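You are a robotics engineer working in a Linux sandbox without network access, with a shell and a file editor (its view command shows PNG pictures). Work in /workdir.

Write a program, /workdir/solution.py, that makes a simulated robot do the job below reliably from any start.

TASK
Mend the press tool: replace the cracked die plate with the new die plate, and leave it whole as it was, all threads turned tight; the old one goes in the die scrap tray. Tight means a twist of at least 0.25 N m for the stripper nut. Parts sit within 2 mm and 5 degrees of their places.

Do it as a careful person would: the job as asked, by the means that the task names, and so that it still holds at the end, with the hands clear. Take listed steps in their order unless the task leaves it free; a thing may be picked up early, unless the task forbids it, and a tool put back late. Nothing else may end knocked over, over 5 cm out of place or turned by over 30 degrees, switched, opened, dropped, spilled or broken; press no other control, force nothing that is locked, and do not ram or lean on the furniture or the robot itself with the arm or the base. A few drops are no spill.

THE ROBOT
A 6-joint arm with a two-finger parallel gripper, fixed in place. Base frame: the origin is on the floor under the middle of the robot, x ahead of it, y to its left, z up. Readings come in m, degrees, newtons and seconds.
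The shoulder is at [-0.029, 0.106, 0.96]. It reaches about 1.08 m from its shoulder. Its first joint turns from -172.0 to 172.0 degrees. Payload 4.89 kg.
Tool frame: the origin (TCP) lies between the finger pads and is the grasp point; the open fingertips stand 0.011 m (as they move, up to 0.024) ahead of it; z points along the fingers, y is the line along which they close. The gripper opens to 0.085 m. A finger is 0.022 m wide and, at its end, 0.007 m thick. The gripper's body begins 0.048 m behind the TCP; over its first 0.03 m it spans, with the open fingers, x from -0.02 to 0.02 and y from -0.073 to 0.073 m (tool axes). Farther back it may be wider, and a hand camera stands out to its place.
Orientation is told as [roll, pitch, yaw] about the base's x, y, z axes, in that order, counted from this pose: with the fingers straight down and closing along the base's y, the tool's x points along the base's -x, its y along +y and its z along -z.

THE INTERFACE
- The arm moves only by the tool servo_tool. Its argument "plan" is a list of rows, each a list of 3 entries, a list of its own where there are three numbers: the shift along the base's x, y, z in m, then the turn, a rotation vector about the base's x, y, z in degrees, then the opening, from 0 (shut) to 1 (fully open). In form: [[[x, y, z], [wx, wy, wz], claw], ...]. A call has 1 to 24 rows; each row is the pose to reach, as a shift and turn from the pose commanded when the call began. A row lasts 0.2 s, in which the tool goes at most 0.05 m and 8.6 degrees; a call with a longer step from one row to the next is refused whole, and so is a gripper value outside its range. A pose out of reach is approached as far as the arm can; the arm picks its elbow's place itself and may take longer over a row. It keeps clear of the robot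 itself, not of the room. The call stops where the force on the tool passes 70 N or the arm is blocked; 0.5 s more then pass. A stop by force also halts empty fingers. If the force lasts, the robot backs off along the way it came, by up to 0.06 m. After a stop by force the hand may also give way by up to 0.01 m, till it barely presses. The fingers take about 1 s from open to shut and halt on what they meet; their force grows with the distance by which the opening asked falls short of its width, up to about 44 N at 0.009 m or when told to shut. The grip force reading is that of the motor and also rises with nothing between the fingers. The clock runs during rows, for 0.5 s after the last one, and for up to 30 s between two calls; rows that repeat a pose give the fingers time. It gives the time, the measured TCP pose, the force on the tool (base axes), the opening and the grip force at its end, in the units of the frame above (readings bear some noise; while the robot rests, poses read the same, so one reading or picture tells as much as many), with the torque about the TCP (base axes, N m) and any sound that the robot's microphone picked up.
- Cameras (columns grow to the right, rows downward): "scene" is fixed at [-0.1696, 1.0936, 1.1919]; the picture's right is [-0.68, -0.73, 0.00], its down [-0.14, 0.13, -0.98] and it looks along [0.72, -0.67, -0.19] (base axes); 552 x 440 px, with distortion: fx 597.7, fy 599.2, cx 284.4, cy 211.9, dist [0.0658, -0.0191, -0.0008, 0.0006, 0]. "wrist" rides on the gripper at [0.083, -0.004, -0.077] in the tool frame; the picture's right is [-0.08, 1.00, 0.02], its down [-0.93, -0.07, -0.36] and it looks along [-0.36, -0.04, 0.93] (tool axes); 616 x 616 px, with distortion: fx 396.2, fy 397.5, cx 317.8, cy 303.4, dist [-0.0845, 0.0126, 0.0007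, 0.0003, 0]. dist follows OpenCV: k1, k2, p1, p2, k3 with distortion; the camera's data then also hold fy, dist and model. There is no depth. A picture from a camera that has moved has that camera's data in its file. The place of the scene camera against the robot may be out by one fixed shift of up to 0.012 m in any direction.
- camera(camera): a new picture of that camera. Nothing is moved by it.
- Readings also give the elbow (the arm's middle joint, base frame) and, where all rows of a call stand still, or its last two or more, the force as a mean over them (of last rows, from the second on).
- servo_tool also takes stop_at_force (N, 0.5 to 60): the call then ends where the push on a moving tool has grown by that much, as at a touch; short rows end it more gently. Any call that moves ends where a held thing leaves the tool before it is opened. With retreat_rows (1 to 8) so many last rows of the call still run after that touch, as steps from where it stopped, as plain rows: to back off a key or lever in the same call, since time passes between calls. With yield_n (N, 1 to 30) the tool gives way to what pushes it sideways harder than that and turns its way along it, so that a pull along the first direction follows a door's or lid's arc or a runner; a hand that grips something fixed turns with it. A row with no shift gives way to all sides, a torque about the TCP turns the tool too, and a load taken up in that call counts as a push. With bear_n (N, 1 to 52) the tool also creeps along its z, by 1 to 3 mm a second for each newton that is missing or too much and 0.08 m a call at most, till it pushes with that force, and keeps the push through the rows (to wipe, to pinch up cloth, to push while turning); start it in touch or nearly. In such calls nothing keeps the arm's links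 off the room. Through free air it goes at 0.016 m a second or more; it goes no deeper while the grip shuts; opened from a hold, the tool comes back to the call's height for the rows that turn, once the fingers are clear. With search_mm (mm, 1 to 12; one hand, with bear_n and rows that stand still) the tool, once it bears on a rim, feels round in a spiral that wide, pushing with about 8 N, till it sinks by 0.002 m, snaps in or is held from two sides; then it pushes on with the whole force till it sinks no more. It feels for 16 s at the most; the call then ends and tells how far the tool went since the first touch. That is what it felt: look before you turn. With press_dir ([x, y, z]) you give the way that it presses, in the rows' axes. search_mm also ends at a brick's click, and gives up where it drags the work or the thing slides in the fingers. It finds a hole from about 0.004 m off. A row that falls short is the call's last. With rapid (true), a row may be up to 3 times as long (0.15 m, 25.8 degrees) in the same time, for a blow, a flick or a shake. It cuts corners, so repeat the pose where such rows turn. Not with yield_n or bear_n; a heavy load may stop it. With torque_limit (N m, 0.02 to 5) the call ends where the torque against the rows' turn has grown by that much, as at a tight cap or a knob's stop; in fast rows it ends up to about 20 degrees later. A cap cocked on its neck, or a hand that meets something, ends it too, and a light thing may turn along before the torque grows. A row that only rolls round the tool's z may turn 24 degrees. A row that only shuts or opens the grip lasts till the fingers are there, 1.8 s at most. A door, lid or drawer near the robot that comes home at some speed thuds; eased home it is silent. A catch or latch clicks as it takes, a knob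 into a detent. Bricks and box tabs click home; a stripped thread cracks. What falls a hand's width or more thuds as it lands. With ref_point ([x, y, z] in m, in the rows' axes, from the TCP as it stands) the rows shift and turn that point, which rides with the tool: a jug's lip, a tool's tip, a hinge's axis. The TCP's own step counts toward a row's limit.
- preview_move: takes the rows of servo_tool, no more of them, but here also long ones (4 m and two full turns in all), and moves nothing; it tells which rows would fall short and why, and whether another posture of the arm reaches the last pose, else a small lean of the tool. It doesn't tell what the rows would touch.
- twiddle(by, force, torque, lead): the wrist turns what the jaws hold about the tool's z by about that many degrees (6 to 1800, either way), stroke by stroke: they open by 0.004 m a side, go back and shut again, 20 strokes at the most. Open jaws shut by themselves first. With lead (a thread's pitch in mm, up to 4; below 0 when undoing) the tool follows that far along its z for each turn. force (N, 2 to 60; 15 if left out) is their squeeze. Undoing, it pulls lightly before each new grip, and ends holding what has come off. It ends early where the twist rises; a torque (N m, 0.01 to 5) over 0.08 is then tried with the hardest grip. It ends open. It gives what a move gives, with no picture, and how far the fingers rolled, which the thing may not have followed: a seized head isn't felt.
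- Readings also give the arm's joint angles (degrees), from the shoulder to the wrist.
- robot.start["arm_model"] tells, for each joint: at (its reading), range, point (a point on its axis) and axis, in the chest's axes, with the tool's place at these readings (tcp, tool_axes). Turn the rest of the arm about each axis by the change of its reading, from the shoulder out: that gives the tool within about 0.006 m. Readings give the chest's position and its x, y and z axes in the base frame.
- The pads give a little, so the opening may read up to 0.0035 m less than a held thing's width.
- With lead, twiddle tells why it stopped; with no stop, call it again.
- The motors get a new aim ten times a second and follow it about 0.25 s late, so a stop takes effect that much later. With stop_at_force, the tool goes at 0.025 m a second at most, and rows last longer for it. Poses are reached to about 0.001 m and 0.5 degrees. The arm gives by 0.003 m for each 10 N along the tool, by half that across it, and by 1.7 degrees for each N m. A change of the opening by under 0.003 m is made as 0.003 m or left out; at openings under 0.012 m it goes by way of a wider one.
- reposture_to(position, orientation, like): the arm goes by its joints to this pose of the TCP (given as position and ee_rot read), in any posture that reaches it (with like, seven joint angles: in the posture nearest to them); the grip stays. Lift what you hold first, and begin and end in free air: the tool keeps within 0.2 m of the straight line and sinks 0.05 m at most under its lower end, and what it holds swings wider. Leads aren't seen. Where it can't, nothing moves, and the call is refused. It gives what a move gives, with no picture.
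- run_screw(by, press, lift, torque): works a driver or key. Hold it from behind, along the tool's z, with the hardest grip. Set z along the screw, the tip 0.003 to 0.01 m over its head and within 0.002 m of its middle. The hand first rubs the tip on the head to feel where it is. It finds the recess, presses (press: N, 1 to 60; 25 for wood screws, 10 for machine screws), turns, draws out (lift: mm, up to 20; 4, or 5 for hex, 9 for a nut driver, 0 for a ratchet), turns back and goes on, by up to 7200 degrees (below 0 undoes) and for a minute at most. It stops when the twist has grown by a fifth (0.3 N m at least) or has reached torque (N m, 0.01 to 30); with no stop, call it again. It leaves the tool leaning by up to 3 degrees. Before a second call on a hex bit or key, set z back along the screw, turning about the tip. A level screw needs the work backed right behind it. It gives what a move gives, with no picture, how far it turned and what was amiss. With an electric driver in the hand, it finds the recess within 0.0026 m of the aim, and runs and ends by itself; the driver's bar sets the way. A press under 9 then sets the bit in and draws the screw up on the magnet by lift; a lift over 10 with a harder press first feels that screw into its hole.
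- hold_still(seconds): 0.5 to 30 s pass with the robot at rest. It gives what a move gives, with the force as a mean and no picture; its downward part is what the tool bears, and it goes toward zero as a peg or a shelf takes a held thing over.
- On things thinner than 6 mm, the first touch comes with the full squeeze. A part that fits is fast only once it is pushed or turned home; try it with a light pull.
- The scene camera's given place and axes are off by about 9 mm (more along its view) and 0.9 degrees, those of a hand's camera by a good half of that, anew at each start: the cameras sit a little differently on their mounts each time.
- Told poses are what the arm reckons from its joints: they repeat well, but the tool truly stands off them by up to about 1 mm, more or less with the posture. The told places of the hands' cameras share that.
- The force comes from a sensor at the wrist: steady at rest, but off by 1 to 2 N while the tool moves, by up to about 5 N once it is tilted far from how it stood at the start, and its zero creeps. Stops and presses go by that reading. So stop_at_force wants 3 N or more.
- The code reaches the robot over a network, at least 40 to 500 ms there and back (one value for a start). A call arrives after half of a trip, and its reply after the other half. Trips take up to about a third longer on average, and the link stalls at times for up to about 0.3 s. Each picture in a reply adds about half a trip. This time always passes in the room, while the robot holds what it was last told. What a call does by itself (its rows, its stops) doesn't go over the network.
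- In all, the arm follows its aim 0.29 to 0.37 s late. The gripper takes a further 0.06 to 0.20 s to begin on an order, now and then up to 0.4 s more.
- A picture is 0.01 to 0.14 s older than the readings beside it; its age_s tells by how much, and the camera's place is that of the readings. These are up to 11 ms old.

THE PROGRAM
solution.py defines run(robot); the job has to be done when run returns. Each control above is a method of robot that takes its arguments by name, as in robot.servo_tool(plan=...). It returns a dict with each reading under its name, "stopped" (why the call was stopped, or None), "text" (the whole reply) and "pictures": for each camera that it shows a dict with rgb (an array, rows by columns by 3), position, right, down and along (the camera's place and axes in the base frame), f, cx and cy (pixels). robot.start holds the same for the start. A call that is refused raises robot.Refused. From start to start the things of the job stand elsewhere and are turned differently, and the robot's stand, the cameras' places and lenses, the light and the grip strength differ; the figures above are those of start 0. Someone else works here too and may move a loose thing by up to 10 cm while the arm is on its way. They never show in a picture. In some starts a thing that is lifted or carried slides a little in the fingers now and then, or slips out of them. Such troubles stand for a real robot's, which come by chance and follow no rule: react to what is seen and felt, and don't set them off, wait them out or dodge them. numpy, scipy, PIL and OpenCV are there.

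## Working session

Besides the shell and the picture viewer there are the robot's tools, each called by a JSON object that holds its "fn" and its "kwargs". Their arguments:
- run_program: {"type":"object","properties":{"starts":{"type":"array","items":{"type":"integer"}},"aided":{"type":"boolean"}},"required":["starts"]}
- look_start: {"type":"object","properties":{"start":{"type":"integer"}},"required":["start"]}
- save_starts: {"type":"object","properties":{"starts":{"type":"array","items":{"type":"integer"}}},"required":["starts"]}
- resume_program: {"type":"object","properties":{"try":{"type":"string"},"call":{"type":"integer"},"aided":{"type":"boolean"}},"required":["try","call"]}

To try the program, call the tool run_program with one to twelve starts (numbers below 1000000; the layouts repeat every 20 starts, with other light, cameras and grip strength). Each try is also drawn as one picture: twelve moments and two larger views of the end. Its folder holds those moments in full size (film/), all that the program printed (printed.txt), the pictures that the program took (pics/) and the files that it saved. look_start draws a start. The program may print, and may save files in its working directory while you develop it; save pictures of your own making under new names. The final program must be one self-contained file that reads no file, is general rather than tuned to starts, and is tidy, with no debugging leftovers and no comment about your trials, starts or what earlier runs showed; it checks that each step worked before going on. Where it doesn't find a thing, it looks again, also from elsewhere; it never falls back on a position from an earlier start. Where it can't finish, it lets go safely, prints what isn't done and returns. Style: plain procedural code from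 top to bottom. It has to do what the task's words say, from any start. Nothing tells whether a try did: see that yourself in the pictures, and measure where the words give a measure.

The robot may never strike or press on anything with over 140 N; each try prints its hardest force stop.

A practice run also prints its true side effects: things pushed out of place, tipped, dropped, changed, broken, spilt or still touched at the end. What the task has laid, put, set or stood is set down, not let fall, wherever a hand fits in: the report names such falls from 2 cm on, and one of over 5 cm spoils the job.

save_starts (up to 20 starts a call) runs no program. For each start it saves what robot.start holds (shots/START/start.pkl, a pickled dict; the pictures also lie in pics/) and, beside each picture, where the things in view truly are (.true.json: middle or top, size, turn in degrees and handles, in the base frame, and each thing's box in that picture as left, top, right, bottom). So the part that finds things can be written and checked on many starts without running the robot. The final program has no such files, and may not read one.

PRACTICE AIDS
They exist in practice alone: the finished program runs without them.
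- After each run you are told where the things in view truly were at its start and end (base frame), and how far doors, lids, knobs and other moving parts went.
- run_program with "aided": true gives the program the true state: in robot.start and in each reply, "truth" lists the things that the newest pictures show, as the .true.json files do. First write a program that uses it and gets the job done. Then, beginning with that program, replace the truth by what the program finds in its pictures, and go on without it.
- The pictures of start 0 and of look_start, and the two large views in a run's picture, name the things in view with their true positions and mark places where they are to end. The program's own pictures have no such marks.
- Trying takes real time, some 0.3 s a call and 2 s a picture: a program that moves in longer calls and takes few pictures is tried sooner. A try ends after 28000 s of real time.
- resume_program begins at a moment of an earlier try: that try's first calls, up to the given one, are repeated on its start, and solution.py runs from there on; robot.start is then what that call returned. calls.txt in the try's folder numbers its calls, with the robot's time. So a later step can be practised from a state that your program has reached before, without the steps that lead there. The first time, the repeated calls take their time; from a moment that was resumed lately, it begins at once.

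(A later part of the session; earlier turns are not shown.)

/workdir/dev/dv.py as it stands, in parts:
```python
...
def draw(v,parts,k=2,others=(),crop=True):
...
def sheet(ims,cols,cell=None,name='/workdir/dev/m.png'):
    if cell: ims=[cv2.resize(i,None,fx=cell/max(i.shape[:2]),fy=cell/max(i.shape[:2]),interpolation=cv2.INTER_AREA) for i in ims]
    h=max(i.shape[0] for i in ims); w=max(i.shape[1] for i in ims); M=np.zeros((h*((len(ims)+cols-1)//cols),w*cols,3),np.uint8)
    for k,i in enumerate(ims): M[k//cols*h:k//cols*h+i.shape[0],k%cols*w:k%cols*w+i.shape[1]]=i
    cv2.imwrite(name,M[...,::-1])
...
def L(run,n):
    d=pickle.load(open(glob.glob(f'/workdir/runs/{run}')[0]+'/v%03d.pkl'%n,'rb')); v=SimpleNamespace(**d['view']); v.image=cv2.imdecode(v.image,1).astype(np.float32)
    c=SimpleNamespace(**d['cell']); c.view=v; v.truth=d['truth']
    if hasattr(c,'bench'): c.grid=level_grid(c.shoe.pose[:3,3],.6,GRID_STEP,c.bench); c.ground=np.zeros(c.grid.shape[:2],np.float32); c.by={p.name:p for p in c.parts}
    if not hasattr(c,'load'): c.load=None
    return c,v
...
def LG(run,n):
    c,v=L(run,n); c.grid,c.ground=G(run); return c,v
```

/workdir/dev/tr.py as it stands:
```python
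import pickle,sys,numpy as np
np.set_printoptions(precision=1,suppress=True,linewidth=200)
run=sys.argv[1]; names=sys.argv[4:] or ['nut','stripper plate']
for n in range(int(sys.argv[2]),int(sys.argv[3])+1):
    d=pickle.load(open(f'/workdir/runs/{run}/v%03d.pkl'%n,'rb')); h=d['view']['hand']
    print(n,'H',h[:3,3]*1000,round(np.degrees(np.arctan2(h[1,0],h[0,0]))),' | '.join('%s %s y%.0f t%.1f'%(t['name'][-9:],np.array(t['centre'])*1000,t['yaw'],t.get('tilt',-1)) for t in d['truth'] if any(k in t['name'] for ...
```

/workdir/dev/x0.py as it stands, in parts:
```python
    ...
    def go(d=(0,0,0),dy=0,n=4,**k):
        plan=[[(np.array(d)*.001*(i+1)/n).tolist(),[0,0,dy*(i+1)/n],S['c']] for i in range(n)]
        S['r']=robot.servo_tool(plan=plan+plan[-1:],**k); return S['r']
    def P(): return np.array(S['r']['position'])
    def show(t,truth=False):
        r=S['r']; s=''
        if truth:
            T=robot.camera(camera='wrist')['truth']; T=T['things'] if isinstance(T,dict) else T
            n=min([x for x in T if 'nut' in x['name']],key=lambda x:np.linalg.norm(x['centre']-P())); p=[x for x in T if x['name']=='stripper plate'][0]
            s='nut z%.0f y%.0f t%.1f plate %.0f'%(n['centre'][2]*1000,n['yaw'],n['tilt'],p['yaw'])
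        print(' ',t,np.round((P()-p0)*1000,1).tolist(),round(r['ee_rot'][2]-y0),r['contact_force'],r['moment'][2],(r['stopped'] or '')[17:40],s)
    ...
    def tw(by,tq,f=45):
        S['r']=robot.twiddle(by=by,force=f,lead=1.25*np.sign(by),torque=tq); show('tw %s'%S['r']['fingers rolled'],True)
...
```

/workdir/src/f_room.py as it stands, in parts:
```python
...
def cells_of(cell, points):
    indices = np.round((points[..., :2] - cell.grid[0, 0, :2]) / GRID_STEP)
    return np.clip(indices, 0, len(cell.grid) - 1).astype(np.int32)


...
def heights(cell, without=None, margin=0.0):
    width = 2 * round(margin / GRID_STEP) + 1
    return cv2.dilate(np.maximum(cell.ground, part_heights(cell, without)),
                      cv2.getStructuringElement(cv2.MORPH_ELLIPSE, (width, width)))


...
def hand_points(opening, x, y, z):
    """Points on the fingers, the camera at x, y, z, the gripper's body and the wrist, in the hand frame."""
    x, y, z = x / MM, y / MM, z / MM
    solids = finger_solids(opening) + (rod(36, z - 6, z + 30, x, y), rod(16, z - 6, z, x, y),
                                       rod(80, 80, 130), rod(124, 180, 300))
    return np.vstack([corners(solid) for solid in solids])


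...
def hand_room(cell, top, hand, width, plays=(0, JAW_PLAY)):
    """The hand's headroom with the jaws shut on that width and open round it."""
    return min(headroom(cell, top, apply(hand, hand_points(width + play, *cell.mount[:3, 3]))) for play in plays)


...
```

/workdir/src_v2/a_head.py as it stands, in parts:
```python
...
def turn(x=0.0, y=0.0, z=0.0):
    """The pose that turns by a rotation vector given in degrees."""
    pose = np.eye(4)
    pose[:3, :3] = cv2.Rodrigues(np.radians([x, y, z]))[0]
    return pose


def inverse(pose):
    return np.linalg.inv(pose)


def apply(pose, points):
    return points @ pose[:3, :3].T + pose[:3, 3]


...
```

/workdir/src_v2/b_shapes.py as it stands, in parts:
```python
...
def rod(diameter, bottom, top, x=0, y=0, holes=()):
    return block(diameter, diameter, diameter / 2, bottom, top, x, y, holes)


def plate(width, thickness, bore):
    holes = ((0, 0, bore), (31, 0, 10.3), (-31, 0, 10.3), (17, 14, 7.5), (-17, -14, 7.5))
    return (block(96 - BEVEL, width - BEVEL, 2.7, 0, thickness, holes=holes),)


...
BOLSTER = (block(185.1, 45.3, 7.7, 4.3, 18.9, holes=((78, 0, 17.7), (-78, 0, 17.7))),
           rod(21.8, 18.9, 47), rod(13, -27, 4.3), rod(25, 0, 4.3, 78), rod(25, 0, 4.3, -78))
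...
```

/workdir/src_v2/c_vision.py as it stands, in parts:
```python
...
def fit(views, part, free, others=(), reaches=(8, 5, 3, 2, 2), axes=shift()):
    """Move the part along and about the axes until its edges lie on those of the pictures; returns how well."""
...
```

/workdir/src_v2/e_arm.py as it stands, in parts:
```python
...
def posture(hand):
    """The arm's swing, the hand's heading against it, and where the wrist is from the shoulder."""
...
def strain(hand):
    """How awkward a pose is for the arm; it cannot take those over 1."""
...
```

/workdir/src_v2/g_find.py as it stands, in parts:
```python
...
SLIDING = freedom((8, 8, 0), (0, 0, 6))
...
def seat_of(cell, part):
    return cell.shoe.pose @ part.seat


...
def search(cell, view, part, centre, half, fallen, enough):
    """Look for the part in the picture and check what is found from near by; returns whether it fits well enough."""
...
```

View /workdir/dev/m.png

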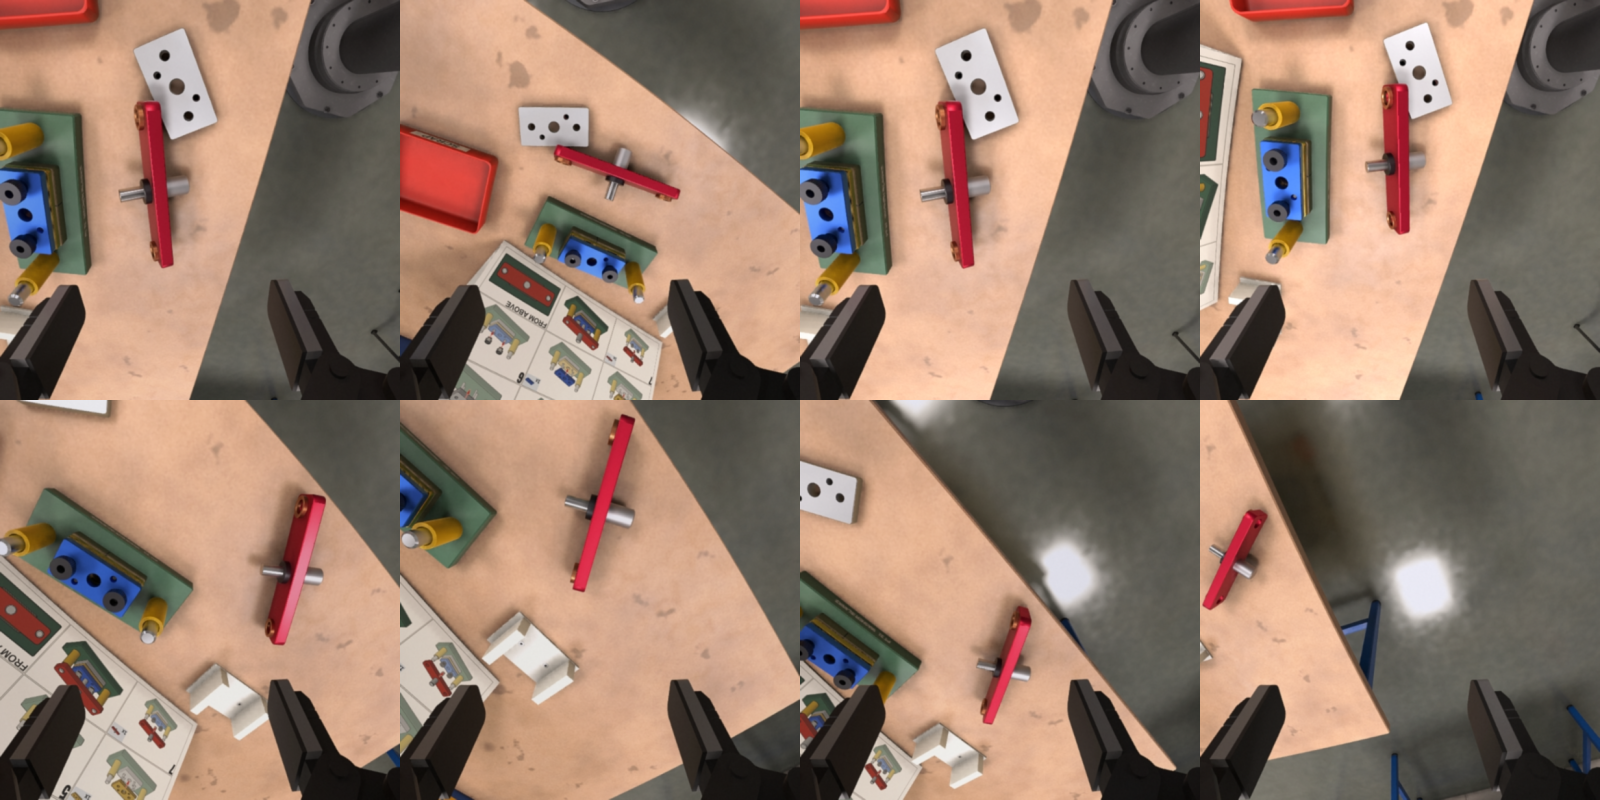

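```bash
cd /workdir && awk '/done cracked die plate aside/{f=1} f' runs/018_start107/log.txt | grep "INJECT\|MISHAP\|best_grip\|lower\|drag\|search.*True 0" | cut -c1-170 | head -40; grep "follow.*die shoe" runs/018_start107/log.txt | awk '{print $1,$(NF-2)}' | tr '\n' ' ' | cut -c1-1200
```

```text
[263|943] best_grip new die plate [ 608.23 -255.48  754.81] y-77.3 t0.0 hold [ -0.    -0.   -21.01] y-180.0 t0.0 0.056 False (0.1s)
[274|957] INJECT new die plate [0.6268, -0.2259, 0.7772] 0.0 height 43.4
[274|957] MISHAP new die plate it slipped out of the fingers
[281|983] search v74 new die plate (True, 0.8300000000000001) True 0.994 [ 611.18 -257.25  733.8 ] y100.6 t0.0 (21.5s)
[287|1008] best_grip new die plate [ 611.2  -257.29  754.81] y-79.5 t0.0 hold [ -0.    -0.   -21.01] y-180.0 t0.0 0.056 False (0.1s)
[297|1024] MISHAP new die plate it slipped out of the fingers
[304|1046] search v79 new die plate (True, 0.8300000000000001) True 0.991 [ 651.05 -187.97  733.8 ] y116.0 t0.0 (21.9s)
[317|1087] best_grip new die plate [ 651.02 -187.99  754.81] y-64.1 t0.0 hold [ -0.    -0.   -21.01] y-180.0 t0.0 0.056 False (0.1s)
[330|1107] lower new die plate -0.844 goal [ 668.86 -160.64  733.8 ] y118.1 t0.0 (0.0s)
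[337|1123] best_grip new die plate [ 668.84 -160.09  754.81] y-62.2 t0.0 hold [ -0.    -0.   -21.01] y-180.0 t0.0 0.056 False (0.1s)
[352|1145] lower new die plate -0.922 goal [ 668.86 -160.64  733.8 ] y118.1 t0.0 (0.0s)
[359|1161] best_grip new die plate [ 669.01 -160.93  754.81] y-62.0 t0.0 hold [ -0.    -0.   -21.01] y-180.0 t0.0 0.056 False (0.1s)
[362|1168] MISHAP new die plate the fingers met something on the way
[368|1188] search v95 new die plate (True, 0.8300000000000001) True 0.979 [ 659.27 -228.89  733.8 ] y117.8 t0.0 (20.0s)
[379|1224] best_grip new die plate [ 659.21 -228.68  754.81] y-62.1 t0.0 hold [ -0.    -0.   -21.01] y-180.0 t0.0 0.056 False (0.1s)
[390|1237] INJECT new die plate [0.6675, -0.1629, 0.7769] 0.0 height 43.1
[390|1237] MISHAP new die plate it slipped out of the fingers
[397|1263] search v103 new die plate (True, 0.8300000000000001) True 0.98 [ 668.63 -176.28  733.8 ] y119.3 t0.0 (19.3s)
[409|1300] best_grip new die plate [ 668.5  -176.37  754.81] y-60.8 t0.0 hold [ -0.    -0.   -21.01] y-180.0 t0.0 0.056 False (0.1s)
[420|1318] lower new die plate -0.824 goal [ 668.86 -162.64  733.8 ] y118.1 t0.0 (0.0s)
[427|1334] best_grip new die plate [ 676.33 -176.78  754.81] y-61.9 t0.0 hold [-15.    -0.   -21.01] y-180.0 t0.0 0.056 False (0.1s)
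[442|1356] lower new die plate -1.202 goal [ 668.86 -162.64  733.8 ] y118.1 t0.0 (0.0s)
[449|1372] best_grip new die plate [ 676.42 -176.05  754.81] y-61.8 t0.0 hold [-15.    -0.   -21.01] y-180.0 t0.0 0.056 False (0.1s)
[464|1395] lower new die plate -0.65 goal [ 668.86 -162.64  733.8 ] y118.1 t0.0 (0.0s)
[471|1411] best_grip new die plate [ 676.01 -176.36  754.81] y-61.8 t0.0 hold [-15.    -0.   -21.01] y-180.0 t0.0 0.056 False (0.1s)
[483|1430] lower new die plate -0.607 goal [ 668.86 -162.64  733.8 ] y118.1 t0.0 (0.0s)
[490|1446] best_grip new die plate [ 676.34 -175.81  754.81] y-61.7 t0.0 hold [-15.    -0.   -21.01] y-180.0 t0.0 0.056 False (0.1s)
[505|1468] lower new die plate -0.893 goal [ 668.86 -162.64  733.8 ] y118.1 t0.0 (0.0s)
[512|1484] best_grip new die plate [ 675.7  -177.07  754.81] y-61.7 t0.0 hold [-15.    -0.   -21.01] y-180.0 t0.0 0.056 False (0.1s)
[527|1506] lower new die plate -0.837 goal [ 668.86 -162.64  733.8 ] y118.1 t0.0 (0.0s)
[29|74] y-101.9 [51|115] y-101.9 [82|371] y-101.9 [91|391] y-86.0 [122|663] y-86.0 [130|676] y-70.8 [155|732] y-70.8 [165|750] y-61.9 [185|800] y-61.9 [214|853] y-61.9 [237|895] y-61.9 [260|936] y-61.9 [284|1001] y-61.9 [314|1080] y-61.9 [335|1118] y-61.9 [357|1156] y-61.9 [376|1217] y-61.9 [407|1294] y-61.9 [425|1328] y-61.9 [447|1367] y-61.9 [469|1405] y-61.9 [488|1441] y-61.9 [510|1479] y-61.9 
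```

```bash
cd /workdir && python - <<'E'
exec(open('/workdir/dev/dv.py').read())
ims=[]
for r,n in (('018_start109',22),('018_start108',148)):
    c,v=L(r,n); p=c.by['punch bolster']; p.lost=False
    p.solids=BOLSTER+(rod(25.5,-5.7,4.3),)
    print(fit([v],p,SLIDING)); ims.append(draw(v,[p],3))
sheet(ims,2,700)
E
```

```text
0.8008398438536157
0.8527676433459834
```

View /workdir/dev/m.png

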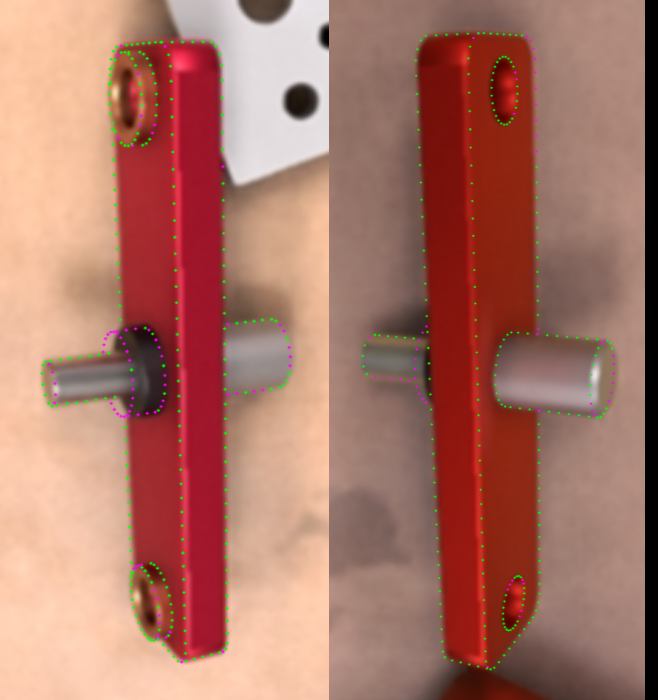

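```bash
cd /workdir && awk '/done punch bolster aside/{f=1} /done left nut aside/{f=0} f' runs/018_start107/log.txt | grep -v "near\|search" | cut -c1-230 | head -48; python dev/tr.py 018_start107 15 24 | cut -c1-220
```

```text
[47|105] bring =========== done punch bolster aside (0.9s)
[51|115] follow v15 die shoe True 0.92 [786.82 109.39 733.8 ] y-101.9 t0.0 (0.1s)
[51|115] follow v15 right nut True 0.876 [780.17  77.85 789.83] y-101.9 t0.0 (0.0s)
[51|115] best_grip right nut [780.17  77.85 820.31] y78.1 t0.0 hold [ -0.    -0.   -30.48] y-180.0 t0.0 0.025 False (0.3s)
[57|125] align [-0.47  0.75  0.09] [-0.23  0.36 -0.12] (0.0s)
[58|191]   * twiddle {'by': -1800, 'force': 30, 'torque': 0.15, 'lead': -1.25} [0.7799, 0.0779, 0.8244] [0.1, 0.1, 148.2] F [0.3, -1.1, 0.0] M [0.15, 0.04, 0.0] o 0.037   -790.0 
[59|191] nut on stud 16 0.766 [ 0.15 -0.41  2.57] [-0.49  0.21  1.89]
[60|256]   * twiddle {'by': -1800, 'force': 30, 'torque': 0.15, 'lead': -1.25} [0.7798, 0.0775, 0.8281] [-0.6, -0.2, 148.0] F [-0.1, -0.1, 0.1] M [0.0, -0.02, -0.01] o 0.037   -720.0 
[61|256] nut on stud 17 0.784 [-0.1  -0.29  4.92] [-0.17  0.09  3.12]
[62|329]   * twiddle {'by': -1800, 'force': 30, 'torque': 0.15, 'lead': -1.25} [0.7795, 0.077, 0.8316] [0.5, -0.3, 26.3] F [-0.1, -0.6, -0.7] M [0.09, -0.01, 0.01] o 0.037   -597.0 
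[63|329] nut on stud 18 0.901 [-1.05 -0.98  6.45] [0.47 0.28 5.03]
[64|338]   * twiddle {'by': -1800, 'force': 30, 'torque': 0.15, 'lead': -1.25} [0.7792, 0.0771, 0.8368] [-0.3, -0.4, 146.4] F [0.0, -0.7, -0.6] M [0.1, -0.01, -0.01] o 0.025 it has come off its thread and is still held  -120.0 
[66|339] pick right nut 0.025 72.7 (0.3s)
[68|344] hold right nut 0.802 False [-0.42 -0.07 -5.33] [-0.03  0.36  0.  ]
[72|349]   * servo_tool {'stop_at_force': 5} [0.6609, 0.043, 0.7687] [-0.4, 0.0, 138.2] F [0.4, -0.2, 0.7] M [0.06, 0.07, 0.0] o 0.025 stopped in row 9: the force on the tool changed by as much as was asked; the commanded pos   
[72|349] lower right nut -0.914 goal [660.86  43.36 733.8 ] y138.1 t0.0 (0.0s)
[78|363] follow v21 right nut True 0.977 [661.06  42.96 733.8 ] y138.1 t0.0 (0.0s)
[78|363] bring =========== done right nut aside (1.2s)
[82|371] follow v23 die shoe False 0.142 [786.82 109.39 733.8 ] y-101.9 t0.0 (0.0s)
[87|382] follow v25 right nut True 0.959 [660.92  43.08 733.8 ] y138.1 t0.0 (0.0s)
[89|386] follow v26 right nut True 0.989 [661.22  43.61 733.8 ] y138.1 t0.0 (0.0s)
[91|391] follow v27 die shoe True 0.922 [776.99 109.27 733.8 ] y-86.0 t0.0 (0.0s)
[91|391] follow v27 left nut True 0.837 [774.68 141.31 789.83] y-85.9 t0.0 (0.0s)
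[91|391] best_grip left nut [774.68 141.31 820.31] y-85.9 t0.0 hold [  0.     0.   -30.48] y0.0 t0.0 0.025 False (0.2s)
[97|401] align [-0.38 -0.31 -0.21] [-0.29 -0.12 -0.15] (0.0s)
[98|472]   * twiddle {'by': -1800, 'force': 30, 'torque': 0.15, 'lead': -1.25} [0.7754, 0.1412, 0.8239] [-0.3, 0.1, 154.5] F [0.3, -0.3, -0.1] M [0.04, 0.04, 0.01] o 0.037   -960.0 
[99|472] nut on stud 28 0.746 [ 1.1  -0.17  3.14] [-0.16  0.03  0.61]
[100|537]   * twiddle {'by': -1800, 'force': 30, 'torque': 0.15, 'lead': -1.25} [0.7743, 0.1417, 0.8268] [-0.1, -0.2, 155.2] F [0.0, -0.4, -0.4] M [0.06, 0.0, 0.01] o 0.037   -720.0 
[101|537] nut on stud 29 0.787 [0.13 0.05 5.32] [-0.5   0.21  1.33]
[102|611]   * twiddle {'by': -1800, 'force': 30, 'torque': 0.15, 'lead': -1.25} [0.7747, 0.1413, 0.8288] [0.3, -0.1, 33.2] F [-0.4, -0.6, 0.0] M [0.1, -0.06, 0.0] o 0.037   -598.0 
[103|611] nut on stud 30 0.876 [-0.19 -0.02  6.57] [0.19 0.17 2.18]
[104|620]   * twiddle {'by': -1800, 'force': 30, 'torque': 0.15, 'lead': -1.25} [0.7747, 0.1414, 0.8336] [0.0, -0.4, 153.2] F [-0.4, -0.5, -1.1] M [0.07, -0.05, -0.01] o 0.025 it has come off its thread and is still held  -120.0 
[105|620] gripped left nut 0.79 [-0.   -0.08 -2.41]
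[106|621] pick left nut 0.025 72.8 (0.3s)
[108|621] INJECT left nut [0.7225, 0.1389, 0.8354] 0.0 height 101.6
[108|621] MISHAP left nut it slipped out of the fingers
[114|638] follow v32 left nut False 0.091 [722.41 139.1  802.51] y153.2 t0.3 (0.0s)
[122|663] follow v36 die shoe False 0.138 [776.99 109.27 733.8 ] y-86.0 t0.0 (0.1s)
[126|669] follow v38 right nut True 0.966 [660.94  43.05 733.8 ] y138.1 t0.0 (0.0s)
[128|672] follow v39 right nut True 0.974 [660.93  42.5  733.8 ] y138.1 t0.0 (0.0s)
[130|676] follow v40 die shoe True 0.907 [785.12 110.69 733.8 ] y-70.8 t0.0 (0.1s)
[130|676] follow v40 left nut True 0.853 [774.65 140.91 796.11] y-149.8 t0.2 (0.0s)
[130|676] best_grip left nut [774.55 140.86 826.59] y-29.8 t0.2 hold [  0.    -0.   -30.48] y-120.0 t0.0 0.025 False (0.3s)
[136|700]   * twiddle {'by': -1800, 'force': 30, 'torque': 0.15, 'lead': -1.25} [0.7747, 0.1408, 0.8265] [0.2, -0.2, -21.9] F [0.2, -0.4, -0.1] M [0.06, 0.04, -0.01] o 0.036 the twist at the wrist rose to the torque asked for  -1.
[137|700] nut on stud 41 0.828 [ 0.08 -0.39  6.36] [ 0.12 -0.04 -0.11]
[139|703]   * servo_tool {'stop_at_force': 4} [0.7747, 0.1408, 0.8268] [0.2, -0.2, -21.9] F [-0.1, -0.3, -0.4] M [0.04, -0.02, 0.0] o 0.025 stopped in row 3: the force on the tool changed by as much as was asked; the commanded pos
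[140|704] held_fast False [-0.7, -0.4, -0.7] (0.0s)
[141|704] gripped left nut 0.759 [ 0.   -0.05 -0.13]
15 H [786.5 109.5 922.9] 78 per plate [787. 109. 785.] y-102 t0.0 | ipper nut [794. 141. 800.] y-102 t0.0 | ipper nut [780.  78. 800.] y-102 t0.0
16 H [779.9  77.8 824.8] 148 per plate [787. 109. 785.] y-102 t0.0 | ipper nut [793. 141. 800.] y-102 t0.0 | ipper nut [780.  78. 802.] y-32 t0.0
17 H [779.9  77.5 828.4] 148 per plate [787. 109. 785.] y-102 t0.0 | ipper nut [793. 141. 800.] y-102 t0.0 | ipper nut [780.  78. 805.] y-32 t0.0
18 H [779.6  76.9 831.8] 26 per plate [777. 109. 785.] y-86 t0.0 | ipper nut [775. 142. 800.] y-86 t0.0 | ipper nut [779.  77. 807.] y-153 t0.0
19 H [779.3  77.1 836.9] 146 per plate [777. 109. 785.] y-86 t0.0 | ipper nut [775. 142. 800.] y-86 t0.0 | ipper nut [780.  77. 812.] y-33 t1.0
20 H [661.2  43.  784.4] 138 per plate [777. 109. 785.] y-86 t0.0 | ipper nut [775. 142. 800.] y-86 t0.0 | ipper nut [661.  43. 759.] y-42 t0.0
21 H [661.3  43.4 844.1] -42 per plate [777. 109. 785.] y-86 t0.0 | ipper nut [775. 142. 800.] y-86 t0.0 | ipper nut [661.  43. 743.] y-42 t0.0
22 H [657.1 207.5 933.8] 19 per plate [777. 109. 785.] y-86 t0.0 | ipper nut [775. 142. 800.] y-86 t0.0 | ipper nut [661.  43. 743.] y-42 t0.0
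23 H [786.9 108.6 923.9] 78 per plate [777. 109. 785.] y-86 t0.0 | ipper nut [775. 142. 800.] y-86 t0.0 | ipper nut [661.  43. 743.] y-42 t0.0
24 H [737.  103.1 923.8] -86 per plate [777. 109. 785.] y-86 t0.0 | ipper nut [775. 142. 800.] y-86 t0.0 | ipper nut [661.  43. 743.] y-42 t0.0
```

```bash
cd /workdir
for d in runs/017_start* runs/018_start*; do echo -n "$(basename $d) "; awk '/done stripper plate aside/{exit} 1' $d/log.txt | grep "follow.*die shoe True" | awk '{print $(NF-2)}' | uniq | tr '\n' ' '; grep -m1 "pick right nut" $d/log.txt | awk '{printf "grip %s ",$(NF-1)}'; awk '/done right nut aside/{exit} 1' $d/log.txt | grep "twiddle\|nut on stud" | sed -E 's/.*twiddle.* (-?[0-9]+)\.0 *$/\1/; s/.*nut on stud [0-9]+ \S+ \[ *\S+ +\S+ +(\S+) *\] .*/z\1/' | tr '\n' ' '; echo; done | cut -c1-220
cp dev/x0.py solution.py; cat >> solution.py <<'E'
    for i in range(3):
        tw(-1800,.08,10)
        if 'held' in (S['r']['stopped'] or ''): break
E
```

```text
017_start0 y-103.1 y-103.0 grip 43.9 0 z-0.45 -20 z-0.61 -790 z2.02 -720 z4.51 -720 z5.95 -180 
017_start17 y-97.8 y-97.7 grip 55.1 -810 z2.32 -720 z4.29 -720 z7.19 -180 
017_start3 y-92.4 y-92.7 y-92.3 grip 61.7 -960 z2.1 -720 z4.96 -720 z7.05 -1 z7.17 -1 z7.03 
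017_start4 y-84.4 y-84.3 y-84.4 y-84.3 grip 66.2 0 z-0.58 -20 z-0.61 -930 z2.01 -720 z4.6 -540 
017_start41 y-91.8 y-91.9 y-91.8 grip 31.6 -800 z0.6 -900 z4.52 -720 z6.83 -360 
017_start42 y-96.6 y-96.7 y-96.6 grip 44.7 -800 z0.85 -720 z3.75 -720 z6.13 -541 
017_start45 y-164.1 grip 94.6 -820 z1.48 -720 z3.71 -720 z6.51 -360 
017_start51 y-81.8 grip 90.4 -810 z1.71 -720 z4.62 -540 
017_start53 y-103.5 grip 32.1 0 z-0.62 -20 z-0.73 -790 z1.53 -720 z4.03 -720 z6.46 -360 
017_start55 y-77.8 grip 40.8 -790 z1.67 -720 z4.43 -720 z7.05 -597 z8.66 -128 z8.85 
017_start6 y-75.6 grip 55.7 -790 z2.29 -720 z4.95 -540 
017_start9 y-70.1 grip 95.9 -800 z1.47 -720 z4.68 -720 z6.98 -180 
018_start100 y-103.3 y-102.4 y-102.1 y-101.9 grip 52.6 -810 z1.22 -720 z3.71 -720 z6.29 -180 
018_start101 y-91.8 y-91.9 y-91.8 grip 41.2 0 z-0.77 -20 z-0.5 -960 z1.56 -720 z4.64 -720 z6.89 -360 
018_start102 y-97.0 grip 34.5 -800 z1.36 -720 z4.48 -720 z6.75 -180 
018_start103 y-92.8 y-92.6 grip 39.3 -780 z1.87 -720 z4.59 -720 z6.59 -541 
018_start104 y-84.5 y-84.9 y-84.5 grip 82.6 0 z0.06 -20 z-0.09 -930 z2.19 -720 z4.85 -540 
018_start105 y-164.1 grip 37.2 -821 z0.66 -720 z3.08 -900 -180 
018_start106 y-75.2 y-75.3 y-75.2 y-75.1 y-75.2 grip 72.4 -790 z1.85 -720 z3.93 -720 z5.52 -180 
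018_start107 y-101.9 y-86.0 y-70.8 y-61.9 grip 72.7 -790 z2.57 -720 z4.92 -597 z6.45 -120 
018_start108 y-102.4 grip 36.7 0 z-0.43 -20 z-0.36 -800 z2.08 -720 z4.74 -720 -250 
018_start109 y-69.9 y-70.0 y-69.9 y-70.0 
018_start110 y-111.7 grip 49.4 0 z-0.36 -20 z-0.79 -790 z2.09 -720 z4.53 -720 z6.56 -360 
018_start111 y-81.8 y-81.9 grip 40.1 -811 z1.38 -720 z4.53 -587 z5.66 -6 z5.52 
```

{"fn": "resume_program", "kwargs": {"try": "018_start107", "call": 60, "aided": true}}

```text
start 107: the program ran to its end; ended at 316 s after 3 calls; force stops 0; side effects: pt nut1 is still touched; picture: runs/019_start107/film.png
truly, at the start (base frame, m): new die plate middle [0.608, -0.255, 0.741], turned -78.0 degrees; strip guide plate middle [0.787, 0.109, 0.776], turned -102.0 degrees; stripper plate middle [0.787, 0.109, 0.785], turned -102.0 degrees; stop collar middle [0.804, 0.189, 0.785], turned -102.0 degrees; stop collar middle [0.77, 0.03, 0.785], turned -102.0 degrees; punch bolster middle [0.787, 0.109, 0.825], turned -102.0 degrees; stripper nut middle [0.794, 0.141, 0.8], turned -102.0 degrees; stripper nut middle [0.78, 0.078, 0.8], turned -102.0 degrees; cracked die plate middle [0.787, 0.109, 0.764], turned -102.0 degrees; die scrap tray top [0.835, -0.193, 0.738], turned -65.0 degrees
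truly, at the end (base frame, m): new die plate middle [0.608, -0.255, 0.741], turned -78.0 degrees; strip guide plate middle [0.786, 0.109, 0.776], turned -102.0 degrees; stripper plate middle [0.786, 0.109, 0.785], turned -102.0 degrees; stop collar middle [0.804, 0.189, 0.785], turned -102.0 degrees; stop collar middle [0.77, 0.03, 0.785], turned -102.0 degrees; punch bolster middle [0.837, -0.192, 0.778], turned -155.0 degrees; stripper nut middle [0.793, 0.141, 0.8], turned -102.0 degrees; stripper nut middle [0.78, 0.078, 0.812], turned -32.0 degrees; cracked die plate middle [0.786, 0.109, 0.764], turned -102.0 degrees; die shoe middle [0.786, 0.109, 0.785], turned -102.0 degrees; leaflet middle [1.027, 0.142, 0.868], turned -103.0 degrees; die scrap tray middle [0.835, -0.193, 0.753], turned -65.0 degrees
  start [0.0, 0.0, 0.0] 0 [-0.1, -0.1, 0.1] -0.01  nut z805 y-32 t0.0 plate -102
  tw -720.0 [0.4, 0.1, 8.5] 0 [0.0, -0.1, -0.5] -0.01 ts thread and is still  nut z812 y-32 t1.0 plate -102
```

{"fn": "resume_program", "kwargs": {"try": "018_start107", "call": 135, "aided": true}}

```text
start 107: the program ran to its end; ended at 725 s after 7 calls; force stops 0; side effects: the hand isn't clear of pt nut0; picture: runs/020_start107/film.png
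truly, at the start (base frame, m): new die plate middle [0.608, -0.255, 0.741], turned -78.0 degrees; strip guide plate middle [0.787, 0.109, 0.776], turned -102.0 degrees; stripper plate middle [0.787, 0.109, 0.785], turned -102.0 degrees; stop collar middle [0.804, 0.189, 0.785], turned -102.0 degrees; stop collar middle [0.77, 0.03, 0.785], turned -102.0 degrees; punch bolster middle [0.787, 0.109, 0.825], turned -102.0 degrees; stripper nut middle [0.794, 0.141, 0.8], turned -102.0 degrees; stripper nut middle [0.78, 0.078, 0.8], turned -102.0 degrees; cracked die plate middle [0.787, 0.109, 0.764], turned -102.0 degrees; die scrap tray top [0.835, -0.193, 0.738], turned -65.0 degrees
truly, at the end (base frame, m): new die plate middle [0.608, -0.255, 0.741], turned -78.0 degrees; strip guide plate middle [0.8, 0.121, 0.776], turned -39.0 degrees; stripper plate middle [0.8, 0.121, 0.785], turned -39.0 degrees; stop collar middle [0.737, 0.171, 0.785], turned -39.0 degrees; stop collar middle [0.863, 0.069, 0.785], turned -39.0 degrees; punch bolster middle [0.837, -0.192, 0.778], turned -155.0 degrees; stripper nut middle [0.775, 0.141, 0.807], turned -172.0 degrees; stripper nut middle [0.661, 0.043, 0.743], turned -42.0 degrees; cracked die plate middle [0.8, 0.121, 0.764], turned -39.0 degrees; die shoe middle [0.8, 0.121, 0.785], turned -39.0 degrees; leaflet middle [1.027, 0.142, 0.868], turned -103.0 degrees; die scrap tray middle [0.835, -0.193, 0.753], turned -65.0 degrees
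  start [0.0, 0.0, 0.0] 0 [0.0, -0.8, 0.7] 0.0  nut z807 y156 t0.0 plate -71
  tw -1.0 [0.1, -0.2, 0.2] 8 [0.2, -0.6, 0.2] -0.01 wrist rose to the torqu nut z807 y165 t0.0 plate -60
  tw -1.0 [0.1, -0.3, 0.3] 19 [-0.1, -0.4, 0.0] -0.01 wrist rose to the torqu nut z807 y176 t0.0 plate -48
  tw -1.0 [0.1, -0.3, 0.4] 29 [0.2, -0.7, -0.6] -0.01 wrist rose to the torqu nut z807 y-172 t0.0 plate -39
```

```bash
cd /workdir && cp dev/x0.py solution.py; cat >> solution.py <<'E'
    go(n=1); show('shut',True)
    for i in range(6): go(dy=2,n=1); show('step',i%2)
    for i in range(3): go(dy=2,n=1,bear_n=15); show('bear',i==2)
    for i in range(3): go(dy=2,n=1); show('step',i==2)
E
```

```text
(no output)
```

{"fn": "resume_program", "kwargs": {"try": "018_start107", "call": 135, "aided": true}}

```text
start 107: the program ran to its end; ended at 701 s after 20 calls; force stops 0; side effects: pt nut0 is still touched; picture: runs/021_start107/film.png
truly, at the start (base frame, m): new die plate middle [0.608, -0.255, 0.741], turned -78.0 degrees; strip guide plate middle [0.787, 0.109, 0.776], turned -102.0 degrees; stripper plate middle [0.787, 0.109, 0.785], turned -102.0 degrees; stop collar middle [0.804, 0.189, 0.785], turned -102.0 degrees; stop collar middle [0.77, 0.03, 0.785], turned -102.0 degrees; punch bolster middle [0.787, 0.109, 0.825], turned -102.0 degrees; stripper nut middle [0.794, 0.141, 0.8], turned -102.0 degrees; stripper nut middle [0.78, 0.078, 0.8], turned -102.0 degrees; cracked die plate middle [0.787, 0.109, 0.764], turned -102.0 degrees; die scrap tray top [0.835, -0.193, 0.738], turned -65.0 degrees
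truly, at the end (base frame, m): new die plate middle [0.608, -0.255, 0.741], turned -78.0 degrees; strip guide plate middle [0.796, 0.117, 0.776], turned -52.0 degrees; stripper plate middle [0.796, 0.117, 0.785], turned -52.0 degrees; stop collar middle [0.746, 0.18, 0.785], turned -51.0 degrees; stop collar middle [0.847, 0.053, 0.785], turned -51.0 degrees; punch bolster middle [0.837, -0.192, 0.778], turned -155.0 degrees; stripper nut middle [0.776, 0.142, 0.807], turned 178.0 degrees; stripper nut middle [0.661, 0.043, 0.743], turned -42.0 degrees; cracked die plate middle [0.796, 0.117, 0.764], turned -52.0 degrees; die shoe middle [0.796, 0.117, 0.785], turned -51.0 degrees; leaflet middle [1.027, 0.142, 0.868], turned -103.0 degrees; die scrap tray middle [0.835, -0.193, 0.753], turned -65.0 degrees
  start [0.0, 0.0, 0.0] 0 [0.0, -0.8, 0.7] 0.0  nut z807 y156 t0.0 plate -71
  shut [0.1, 0.0, 0.1] 0 [0.0, 0.0, 0.8] 0.01  nut z807 y156 t0.0 plate -71
  step [0.1, 0.0, 0.1] 2 [0.4, -0.5, 0.1] -0.02  
  step [0.1, 0.0, 0.1] 3 [-0.1, -0.6, 0.4] -0.5  nut z807 y159 t0.0 plate -71
  step [0.0, -0.1, 0.1] 5 [-0.8, -1.1, -0.3] -0.62  
  step [0.2, 0.0, 0.1] 7 [0.5, -0.1, -0.2] -0.46  nut z807 y163 t0.0 plate -67
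  step [0.1, 0.0, 0.1] 9 [0.4, -0.3, 0.2] -0.52  
  step [0.3, 0.0, 0.1] 11 [1.3, -0.5, 0.2] -0.39  nut z807 y167 t0.0 plate -63
  bear [0.9, 0.0, 0.2] 13 [0.2, -0.1, 17.3] -0.84  
  bear [0.9, 0.1, 0.2] 14 [0.5, -0.5, 15.4] -0.79  
  bear [0.8, 0.5, 0.2] 17 [0.4, 0.6, 15.7] -0.62  nut z807 y172 t0.0 plate -57
  step [1.6, 0.3, 0.2] 19 [0.2, 0.7, 15.2] -0.58  
  step [1.5, 0.5, 0.2] 21 [0.4, 0.0, 15.5] -0.54  
  step [1.5, 0.7, 0.2] 23 [0.3, 0.0, 15.4] -0.58  nut z807 y178 t0.0 plate -52
```

```bash
cd /workdir && cp dev/x0.py solution.py; cat >> solution.py <<'E'
    def jaws(c): S['c']=c; go(n=1)
    def stroke(a,pre,n,**k):
        plan=[[[0,0,.001*(pre+1.25*a*i/n/360)],[0,0,a*i/n],0] for i in [0,0]+list(range(1,n+1))]
        S['r']=robot.servo_tool(plan=plan,torque_limit=.15,**k)
    S['c']=.44; go((0,0,-2.5),-175,8); jaws(0); stroke(175,0,10); jaws(.44); go((0,0,0),-175,8); jaws(0); stroke(175,0,10); jaws(.44); go((0,0,0),-175,8); jaws(0); stroke(120,0,10); show('near end',True)
    jaws(.44); go((0,0,0),-120,8); jaws(0); home=P(); yh=S['r']['ee_rot'][2]
    for pre,n in ((1.2,10),(1.2,10),(1.2,20),(0.5,10),(0.5,10),(0,10),(0,10),(-0.7,10),(1.2,10),(2,10)):
        stroke(175,pre,n); show('pre %s n %s'%(pre,n),True)
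        go((0,0,3),n=4); go(n=3); show('   up')
        back=-((S['r']['ee_rot'][2]-yh)%360)
        d=(home-P())*1000; go((d[0],d[1],0),back+100,n=9); go((0,0,-8),n=6,stop_at_force=5); go(dy=-100,n=8,bear_n=6); go((0,0,S['r']['contact_force'][2]*.3),n=2); show('   on',True)
E
```

```text
(no output)
```

{"fn": "resume_program", "kwargs": {"try": "018_start107", "call": 60, "aided": true}}

```text
start 107: the program ran to its end; ended at 429 s after 106 calls; force stops 0; side effects: pt nut1 is still touched; picture: runs/022_start107/film.png
truly, at the start (base frame, m): new die plate middle [0.608, -0.255, 0.741], turned -78.0 degrees; strip guide plate middle [0.787, 0.109, 0.776], turned -102.0 degrees; stripper plate middle [0.787, 0.109, 0.785], turned -102.0 degrees; stop collar middle [0.804, 0.189, 0.785], turned -102.0 degrees; stop collar middle [0.77, 0.03, 0.785], turned -102.0 degrees; punch bolster middle [0.787, 0.109, 0.825], turned -102.0 degrees; stripper nut middle [0.794, 0.141, 0.8], turned -102.0 degrees; stripper nut middle [0.78, 0.078, 0.8], turned -102.0 degrees; cracked die plate middle [0.787, 0.109, 0.764], turned -102.0 degrees; die scrap tray top [0.835, -0.193, 0.738], turned -65.0 degrees
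truly, at the end (base frame, m): new die plate middle [0.608, -0.255, 0.741], turned -78.0 degrees; strip guide plate middle [0.787, 0.109, 0.776], turned -102.0 degrees; stripper plate middle [0.787, 0.109, 0.785], turned -102.0 degrees; stop collar middle [0.804, 0.189, 0.785], turned -102.0 degrees; stop collar middle [0.77, 0.03, 0.785], turned -102.0 degrees; punch bolster middle [0.837, -0.192, 0.778], turned -155.0 degrees; stripper nut middle [0.794, 0.141, 0.8], turned -102.0 degrees; stripper nut middle [0.78, 0.077, 0.806], turned 77.0 degrees; cracked die plate middle [0.787, 0.109, 0.764], turned -102.0 degrees; die scrap tray top [0.835, -0.193, 0.738], turned -65.0 degrees; die shoe middle [0.787, 0.109, 0.785], turned -102.0 degrees; leaflet middle [1.027, 0.142, 0.868], turned -103.0 degrees; die scrap tray middle [0.835, -0.193, 0.753], turned -65.0 degrees
  start [0.0, 0.0, 0.0] 0 [-0.1, -0.1, 0.1] -0.01  nut z805 y-32 t0.0 plate -102
  near end [0.1, 0.3, -0.4] -55 [-0.8, -0.1, 0.6] 0.0  nut z807 y78 t0.0 plate -102
  pre 1.2 n 10 [-0.1, 0.1, 0.5] 0 [0.0, -0.1, -0.8] -0.01  nut z808 y-107 t0.0 plate -102
     up [-0.1, 0.2, 3.6] 0 [0.5, -0.6, -0.5] -0.01  
     on [0.0, 0.4, -0.9] -175 [-2.1, 2.0, 2.3] 0.01  nut z806 y78 t0.0 plate -102
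  pre 1.2 n 10 [0.1, -0.1, -0.6] 0 [-0.1, -0.3, 0.6] 0.0  nut z807 y-107 t0.0 plate -102
     up [0.2, 0.1, 3.0] 0 [-0.3, -0.3, -0.5] 0.0  
     on [0.0, 0.3, -1.0] -175 [1.1, 3.2, 2.8] 0.02  nut z806 y78 t0.0 plate -102
  pre 1.2 n 20 [0.2, -0.2, -0.7] 0 [0.4, -0.5, -0.2] 0.02  nut z807 y-107 t0.0 plate -102
     up [0.1, -0.3, 2.2] 0 [0.0, -0.5, -0.6] 0.0  
     on [-0.2, 0.3, -1.0] -175 [-1.9, 1.6, 2.5] 0.02  nut z806 y78 t0.0 plate -102
  pre 0.5 n 10 [-0.3, 0.1, -0.7] 0 [-0.5, -0.1, 0.3] 0.0  nut z807 y-107 t0.0 plate -102
     up [-0.5, 0.1, 2.1] 0 [-0.2, -0.4, -1.2] 0.0  
     on [0.0, 0.1, -1.1] -175 [-2.3, 1.9, 2.2] 0.01  nut z806 y78 t0.0 plate -102
  pre 0.5 n 10 [0.1, -0.4, -0.7] 1 [-1.0, -0.4, 2.4] 0.0  nut z807 y-106 t0.0 plate -102
     up [0.0, -0.3, 1.5] 0 [0.3, -0.2, -0.8] -0.01  
     on [-0.1, 0.0, -0.9] -175 [-2.1, 2.1, 2.0] 0.01  nut z806 y78 t0.0 plate -102
  pre 0 n 10 [0.4, -0.3, -0.7] 0 [-0.5, -0.9, 0.6] 0.0  nut z807 y-107 t0.0 plate -102
     up [0.5, -0.1, 1.8] 0 [0.2, -0.4, -0.4] 0.01  
     on [0.0, 0.0, -1.2] -175 [-0.7, -0.3, 2.0] 0.01  nut z806 y78 t0.0 plate -102
  pre 0 n 10 [0.0, -0.3, -0.8] 0 [-0.9, -0.3, 2.9] -0.01  nut z807 y-107 t0.0 plate -102
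     up [-0.1, -0.4, 1.3] 0 [-0.5, -0.1, -0.6] 0.0  
     on [0.0, 0.0, -1.1] -175 [0.2, 0.4, 2.9] 0.02  nut z806 y78 t0.0 plate -102
  pre -0.7 n 10 [0.2, -0.3, -0.7] 0 [0.2, -0.2, 2.9] 0.01  nut z807 y-107 t0.0 plate -102
     up [0.0, 0.0, 0.6] 0 [0.2, -0.4, -0.5] 0.01  
     on [-0.2, 0.1, -1.0] -175 [-0.1, -0.3, 2.9] 0.01  nut z806 y78 t0.0 plate -102
  pre 1.2 n 10 [-0.1, -0.2, -0.6] 0 [-0.3, -0.5, -0.6] 0.02  nut z807 y-107 t0.0 plate -102
     up [-0.1, -0.2, 2.7] 0 [0.1, -0.6, -0.8] -0.01  
     on [-0.3, 0.1, -1.2] -175 [-0.3, 0.0, 2.4] 0.01  nut z806 y78 t0.0 plate -102
  pre 2 n 10 [0.7, 0.5, 1.1] 0 [1.9, 0.8, -1.1] 0.0  nut z808 y-109 t2.0 plate -102
     up [0.0, 0.1, 3.6] 0 [-0.1, -0.5, -1.0] -0.01  
     on [0.7, 0.3, -0.7] -175 [2.8, 2.1, 2.3] 0.02  nut z806 y77 t0.0 plate -102
```

```bash
cd /workdir; cat > dev/t23.py <<'E'
exec(open('/workdir/dev/dv.py').read())
c,v=LG('018_start107',int(sys.argv[1]))
p=c.by['new die plate']; top=heights(c,p); im=np.clip(top*2500,0,255).astype(np.uint8); im=np.dstack([im]*3)
print(p.hold[:3,3])
for k,g in enumerate((seat_of(c,p),seat_of(c,p)@turn(z=180))):
    h=g@inverse(p.hold); pts=apply(h,hand_points(.056+.016,*c.mount[:3,3])); ij=cells_of(c,pts); r=pts[:,2]-c.bench-top[tuple(ij.T)]
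    print(strain(h),posture(h)[:2],hand_room(c,top,h,.056),apply(inverse(h),pts[r.argmin()])*1000)
E
python dev/t23.py 88
```

```text
[-0.    0.   -0.02]
0.7254861368588715 (np.float64(-1.6136749405428095), np.float64(119.7052125817138)) -0.003264233898250146 [-85.55   5.09  54.58]
0.3643848679062434 (np.float64(-1.784959154298873), np.float64(-60.12350320453016)) -0.003264233898250146 [-81.96   7.16  54.58]
```

```bash
cd /workdir && python - <<'E'
exec(open('/workdir/dev/dv.py').read())
import re
for d in sorted(glob.glob('/workdir/runs/01[278]_start*')):
    try: c,v=L(os.path.basename(d),14)
    except Exception: continue
    t=open(d+'/log.txt').read(); m=re.search(r'best_grip cracked die plate.*(hold.*t\S+) ',t); s=c.shoe.size[0]
    room=c.mount[2,3]*1000-6+22*s+21-98*s
    if room<8: print(os.path.basename(d),c.mount[:3,3]*1000,c.told_mount[:3,3]*1000,round(s,2),round(room,1),m and m.group(1),re.findall(r'lower new die plate (\S+)',t)[:2])
E
```

```text
012_start0 [-84.64  -6.74  63.75] [-83.1  -3.7  76.5] 0.95 6.5 hold [ -0.    -0.   -22.02] y-180.0 t0.0 ['-1.278']
017_start0 [-84.7   -6.72  63.69] [-83.1  -3.7  76.5] 0.95 6.4 hold [ -0.    -0.   -22.01] y-180.0 t0.0 ['-0.329']
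017_start41 [-78.34   2.87  66.79] [-80.56   2.54  77.44] 0.97 7.7 hold [ -0.    -0.   -21.74] y-180.0 t0.0 ['-1.428']
017_start55 [-83.37   8.14  69.14] [-82.2    5.73  74.19] 1.05 4.0 hold [ -0.    -0.   -20.82] y-180.0 t0.0 ['-1.324']
018_start106 [-82.74  -1.74  70.44] [-82.27   2.54  73.94] 1.06 5.2 hold [ -0.    -0.   -20.81] y-180.0 t0.0 ['-2.245']
018_start107 [-79.89  -0.57  60.58] [-83.07  -2.37  75.75] 1.04 -3.3 hold [  3.07   0.   -23.18] y0.0 t15.0 ['-0.844', '-0.922']
```

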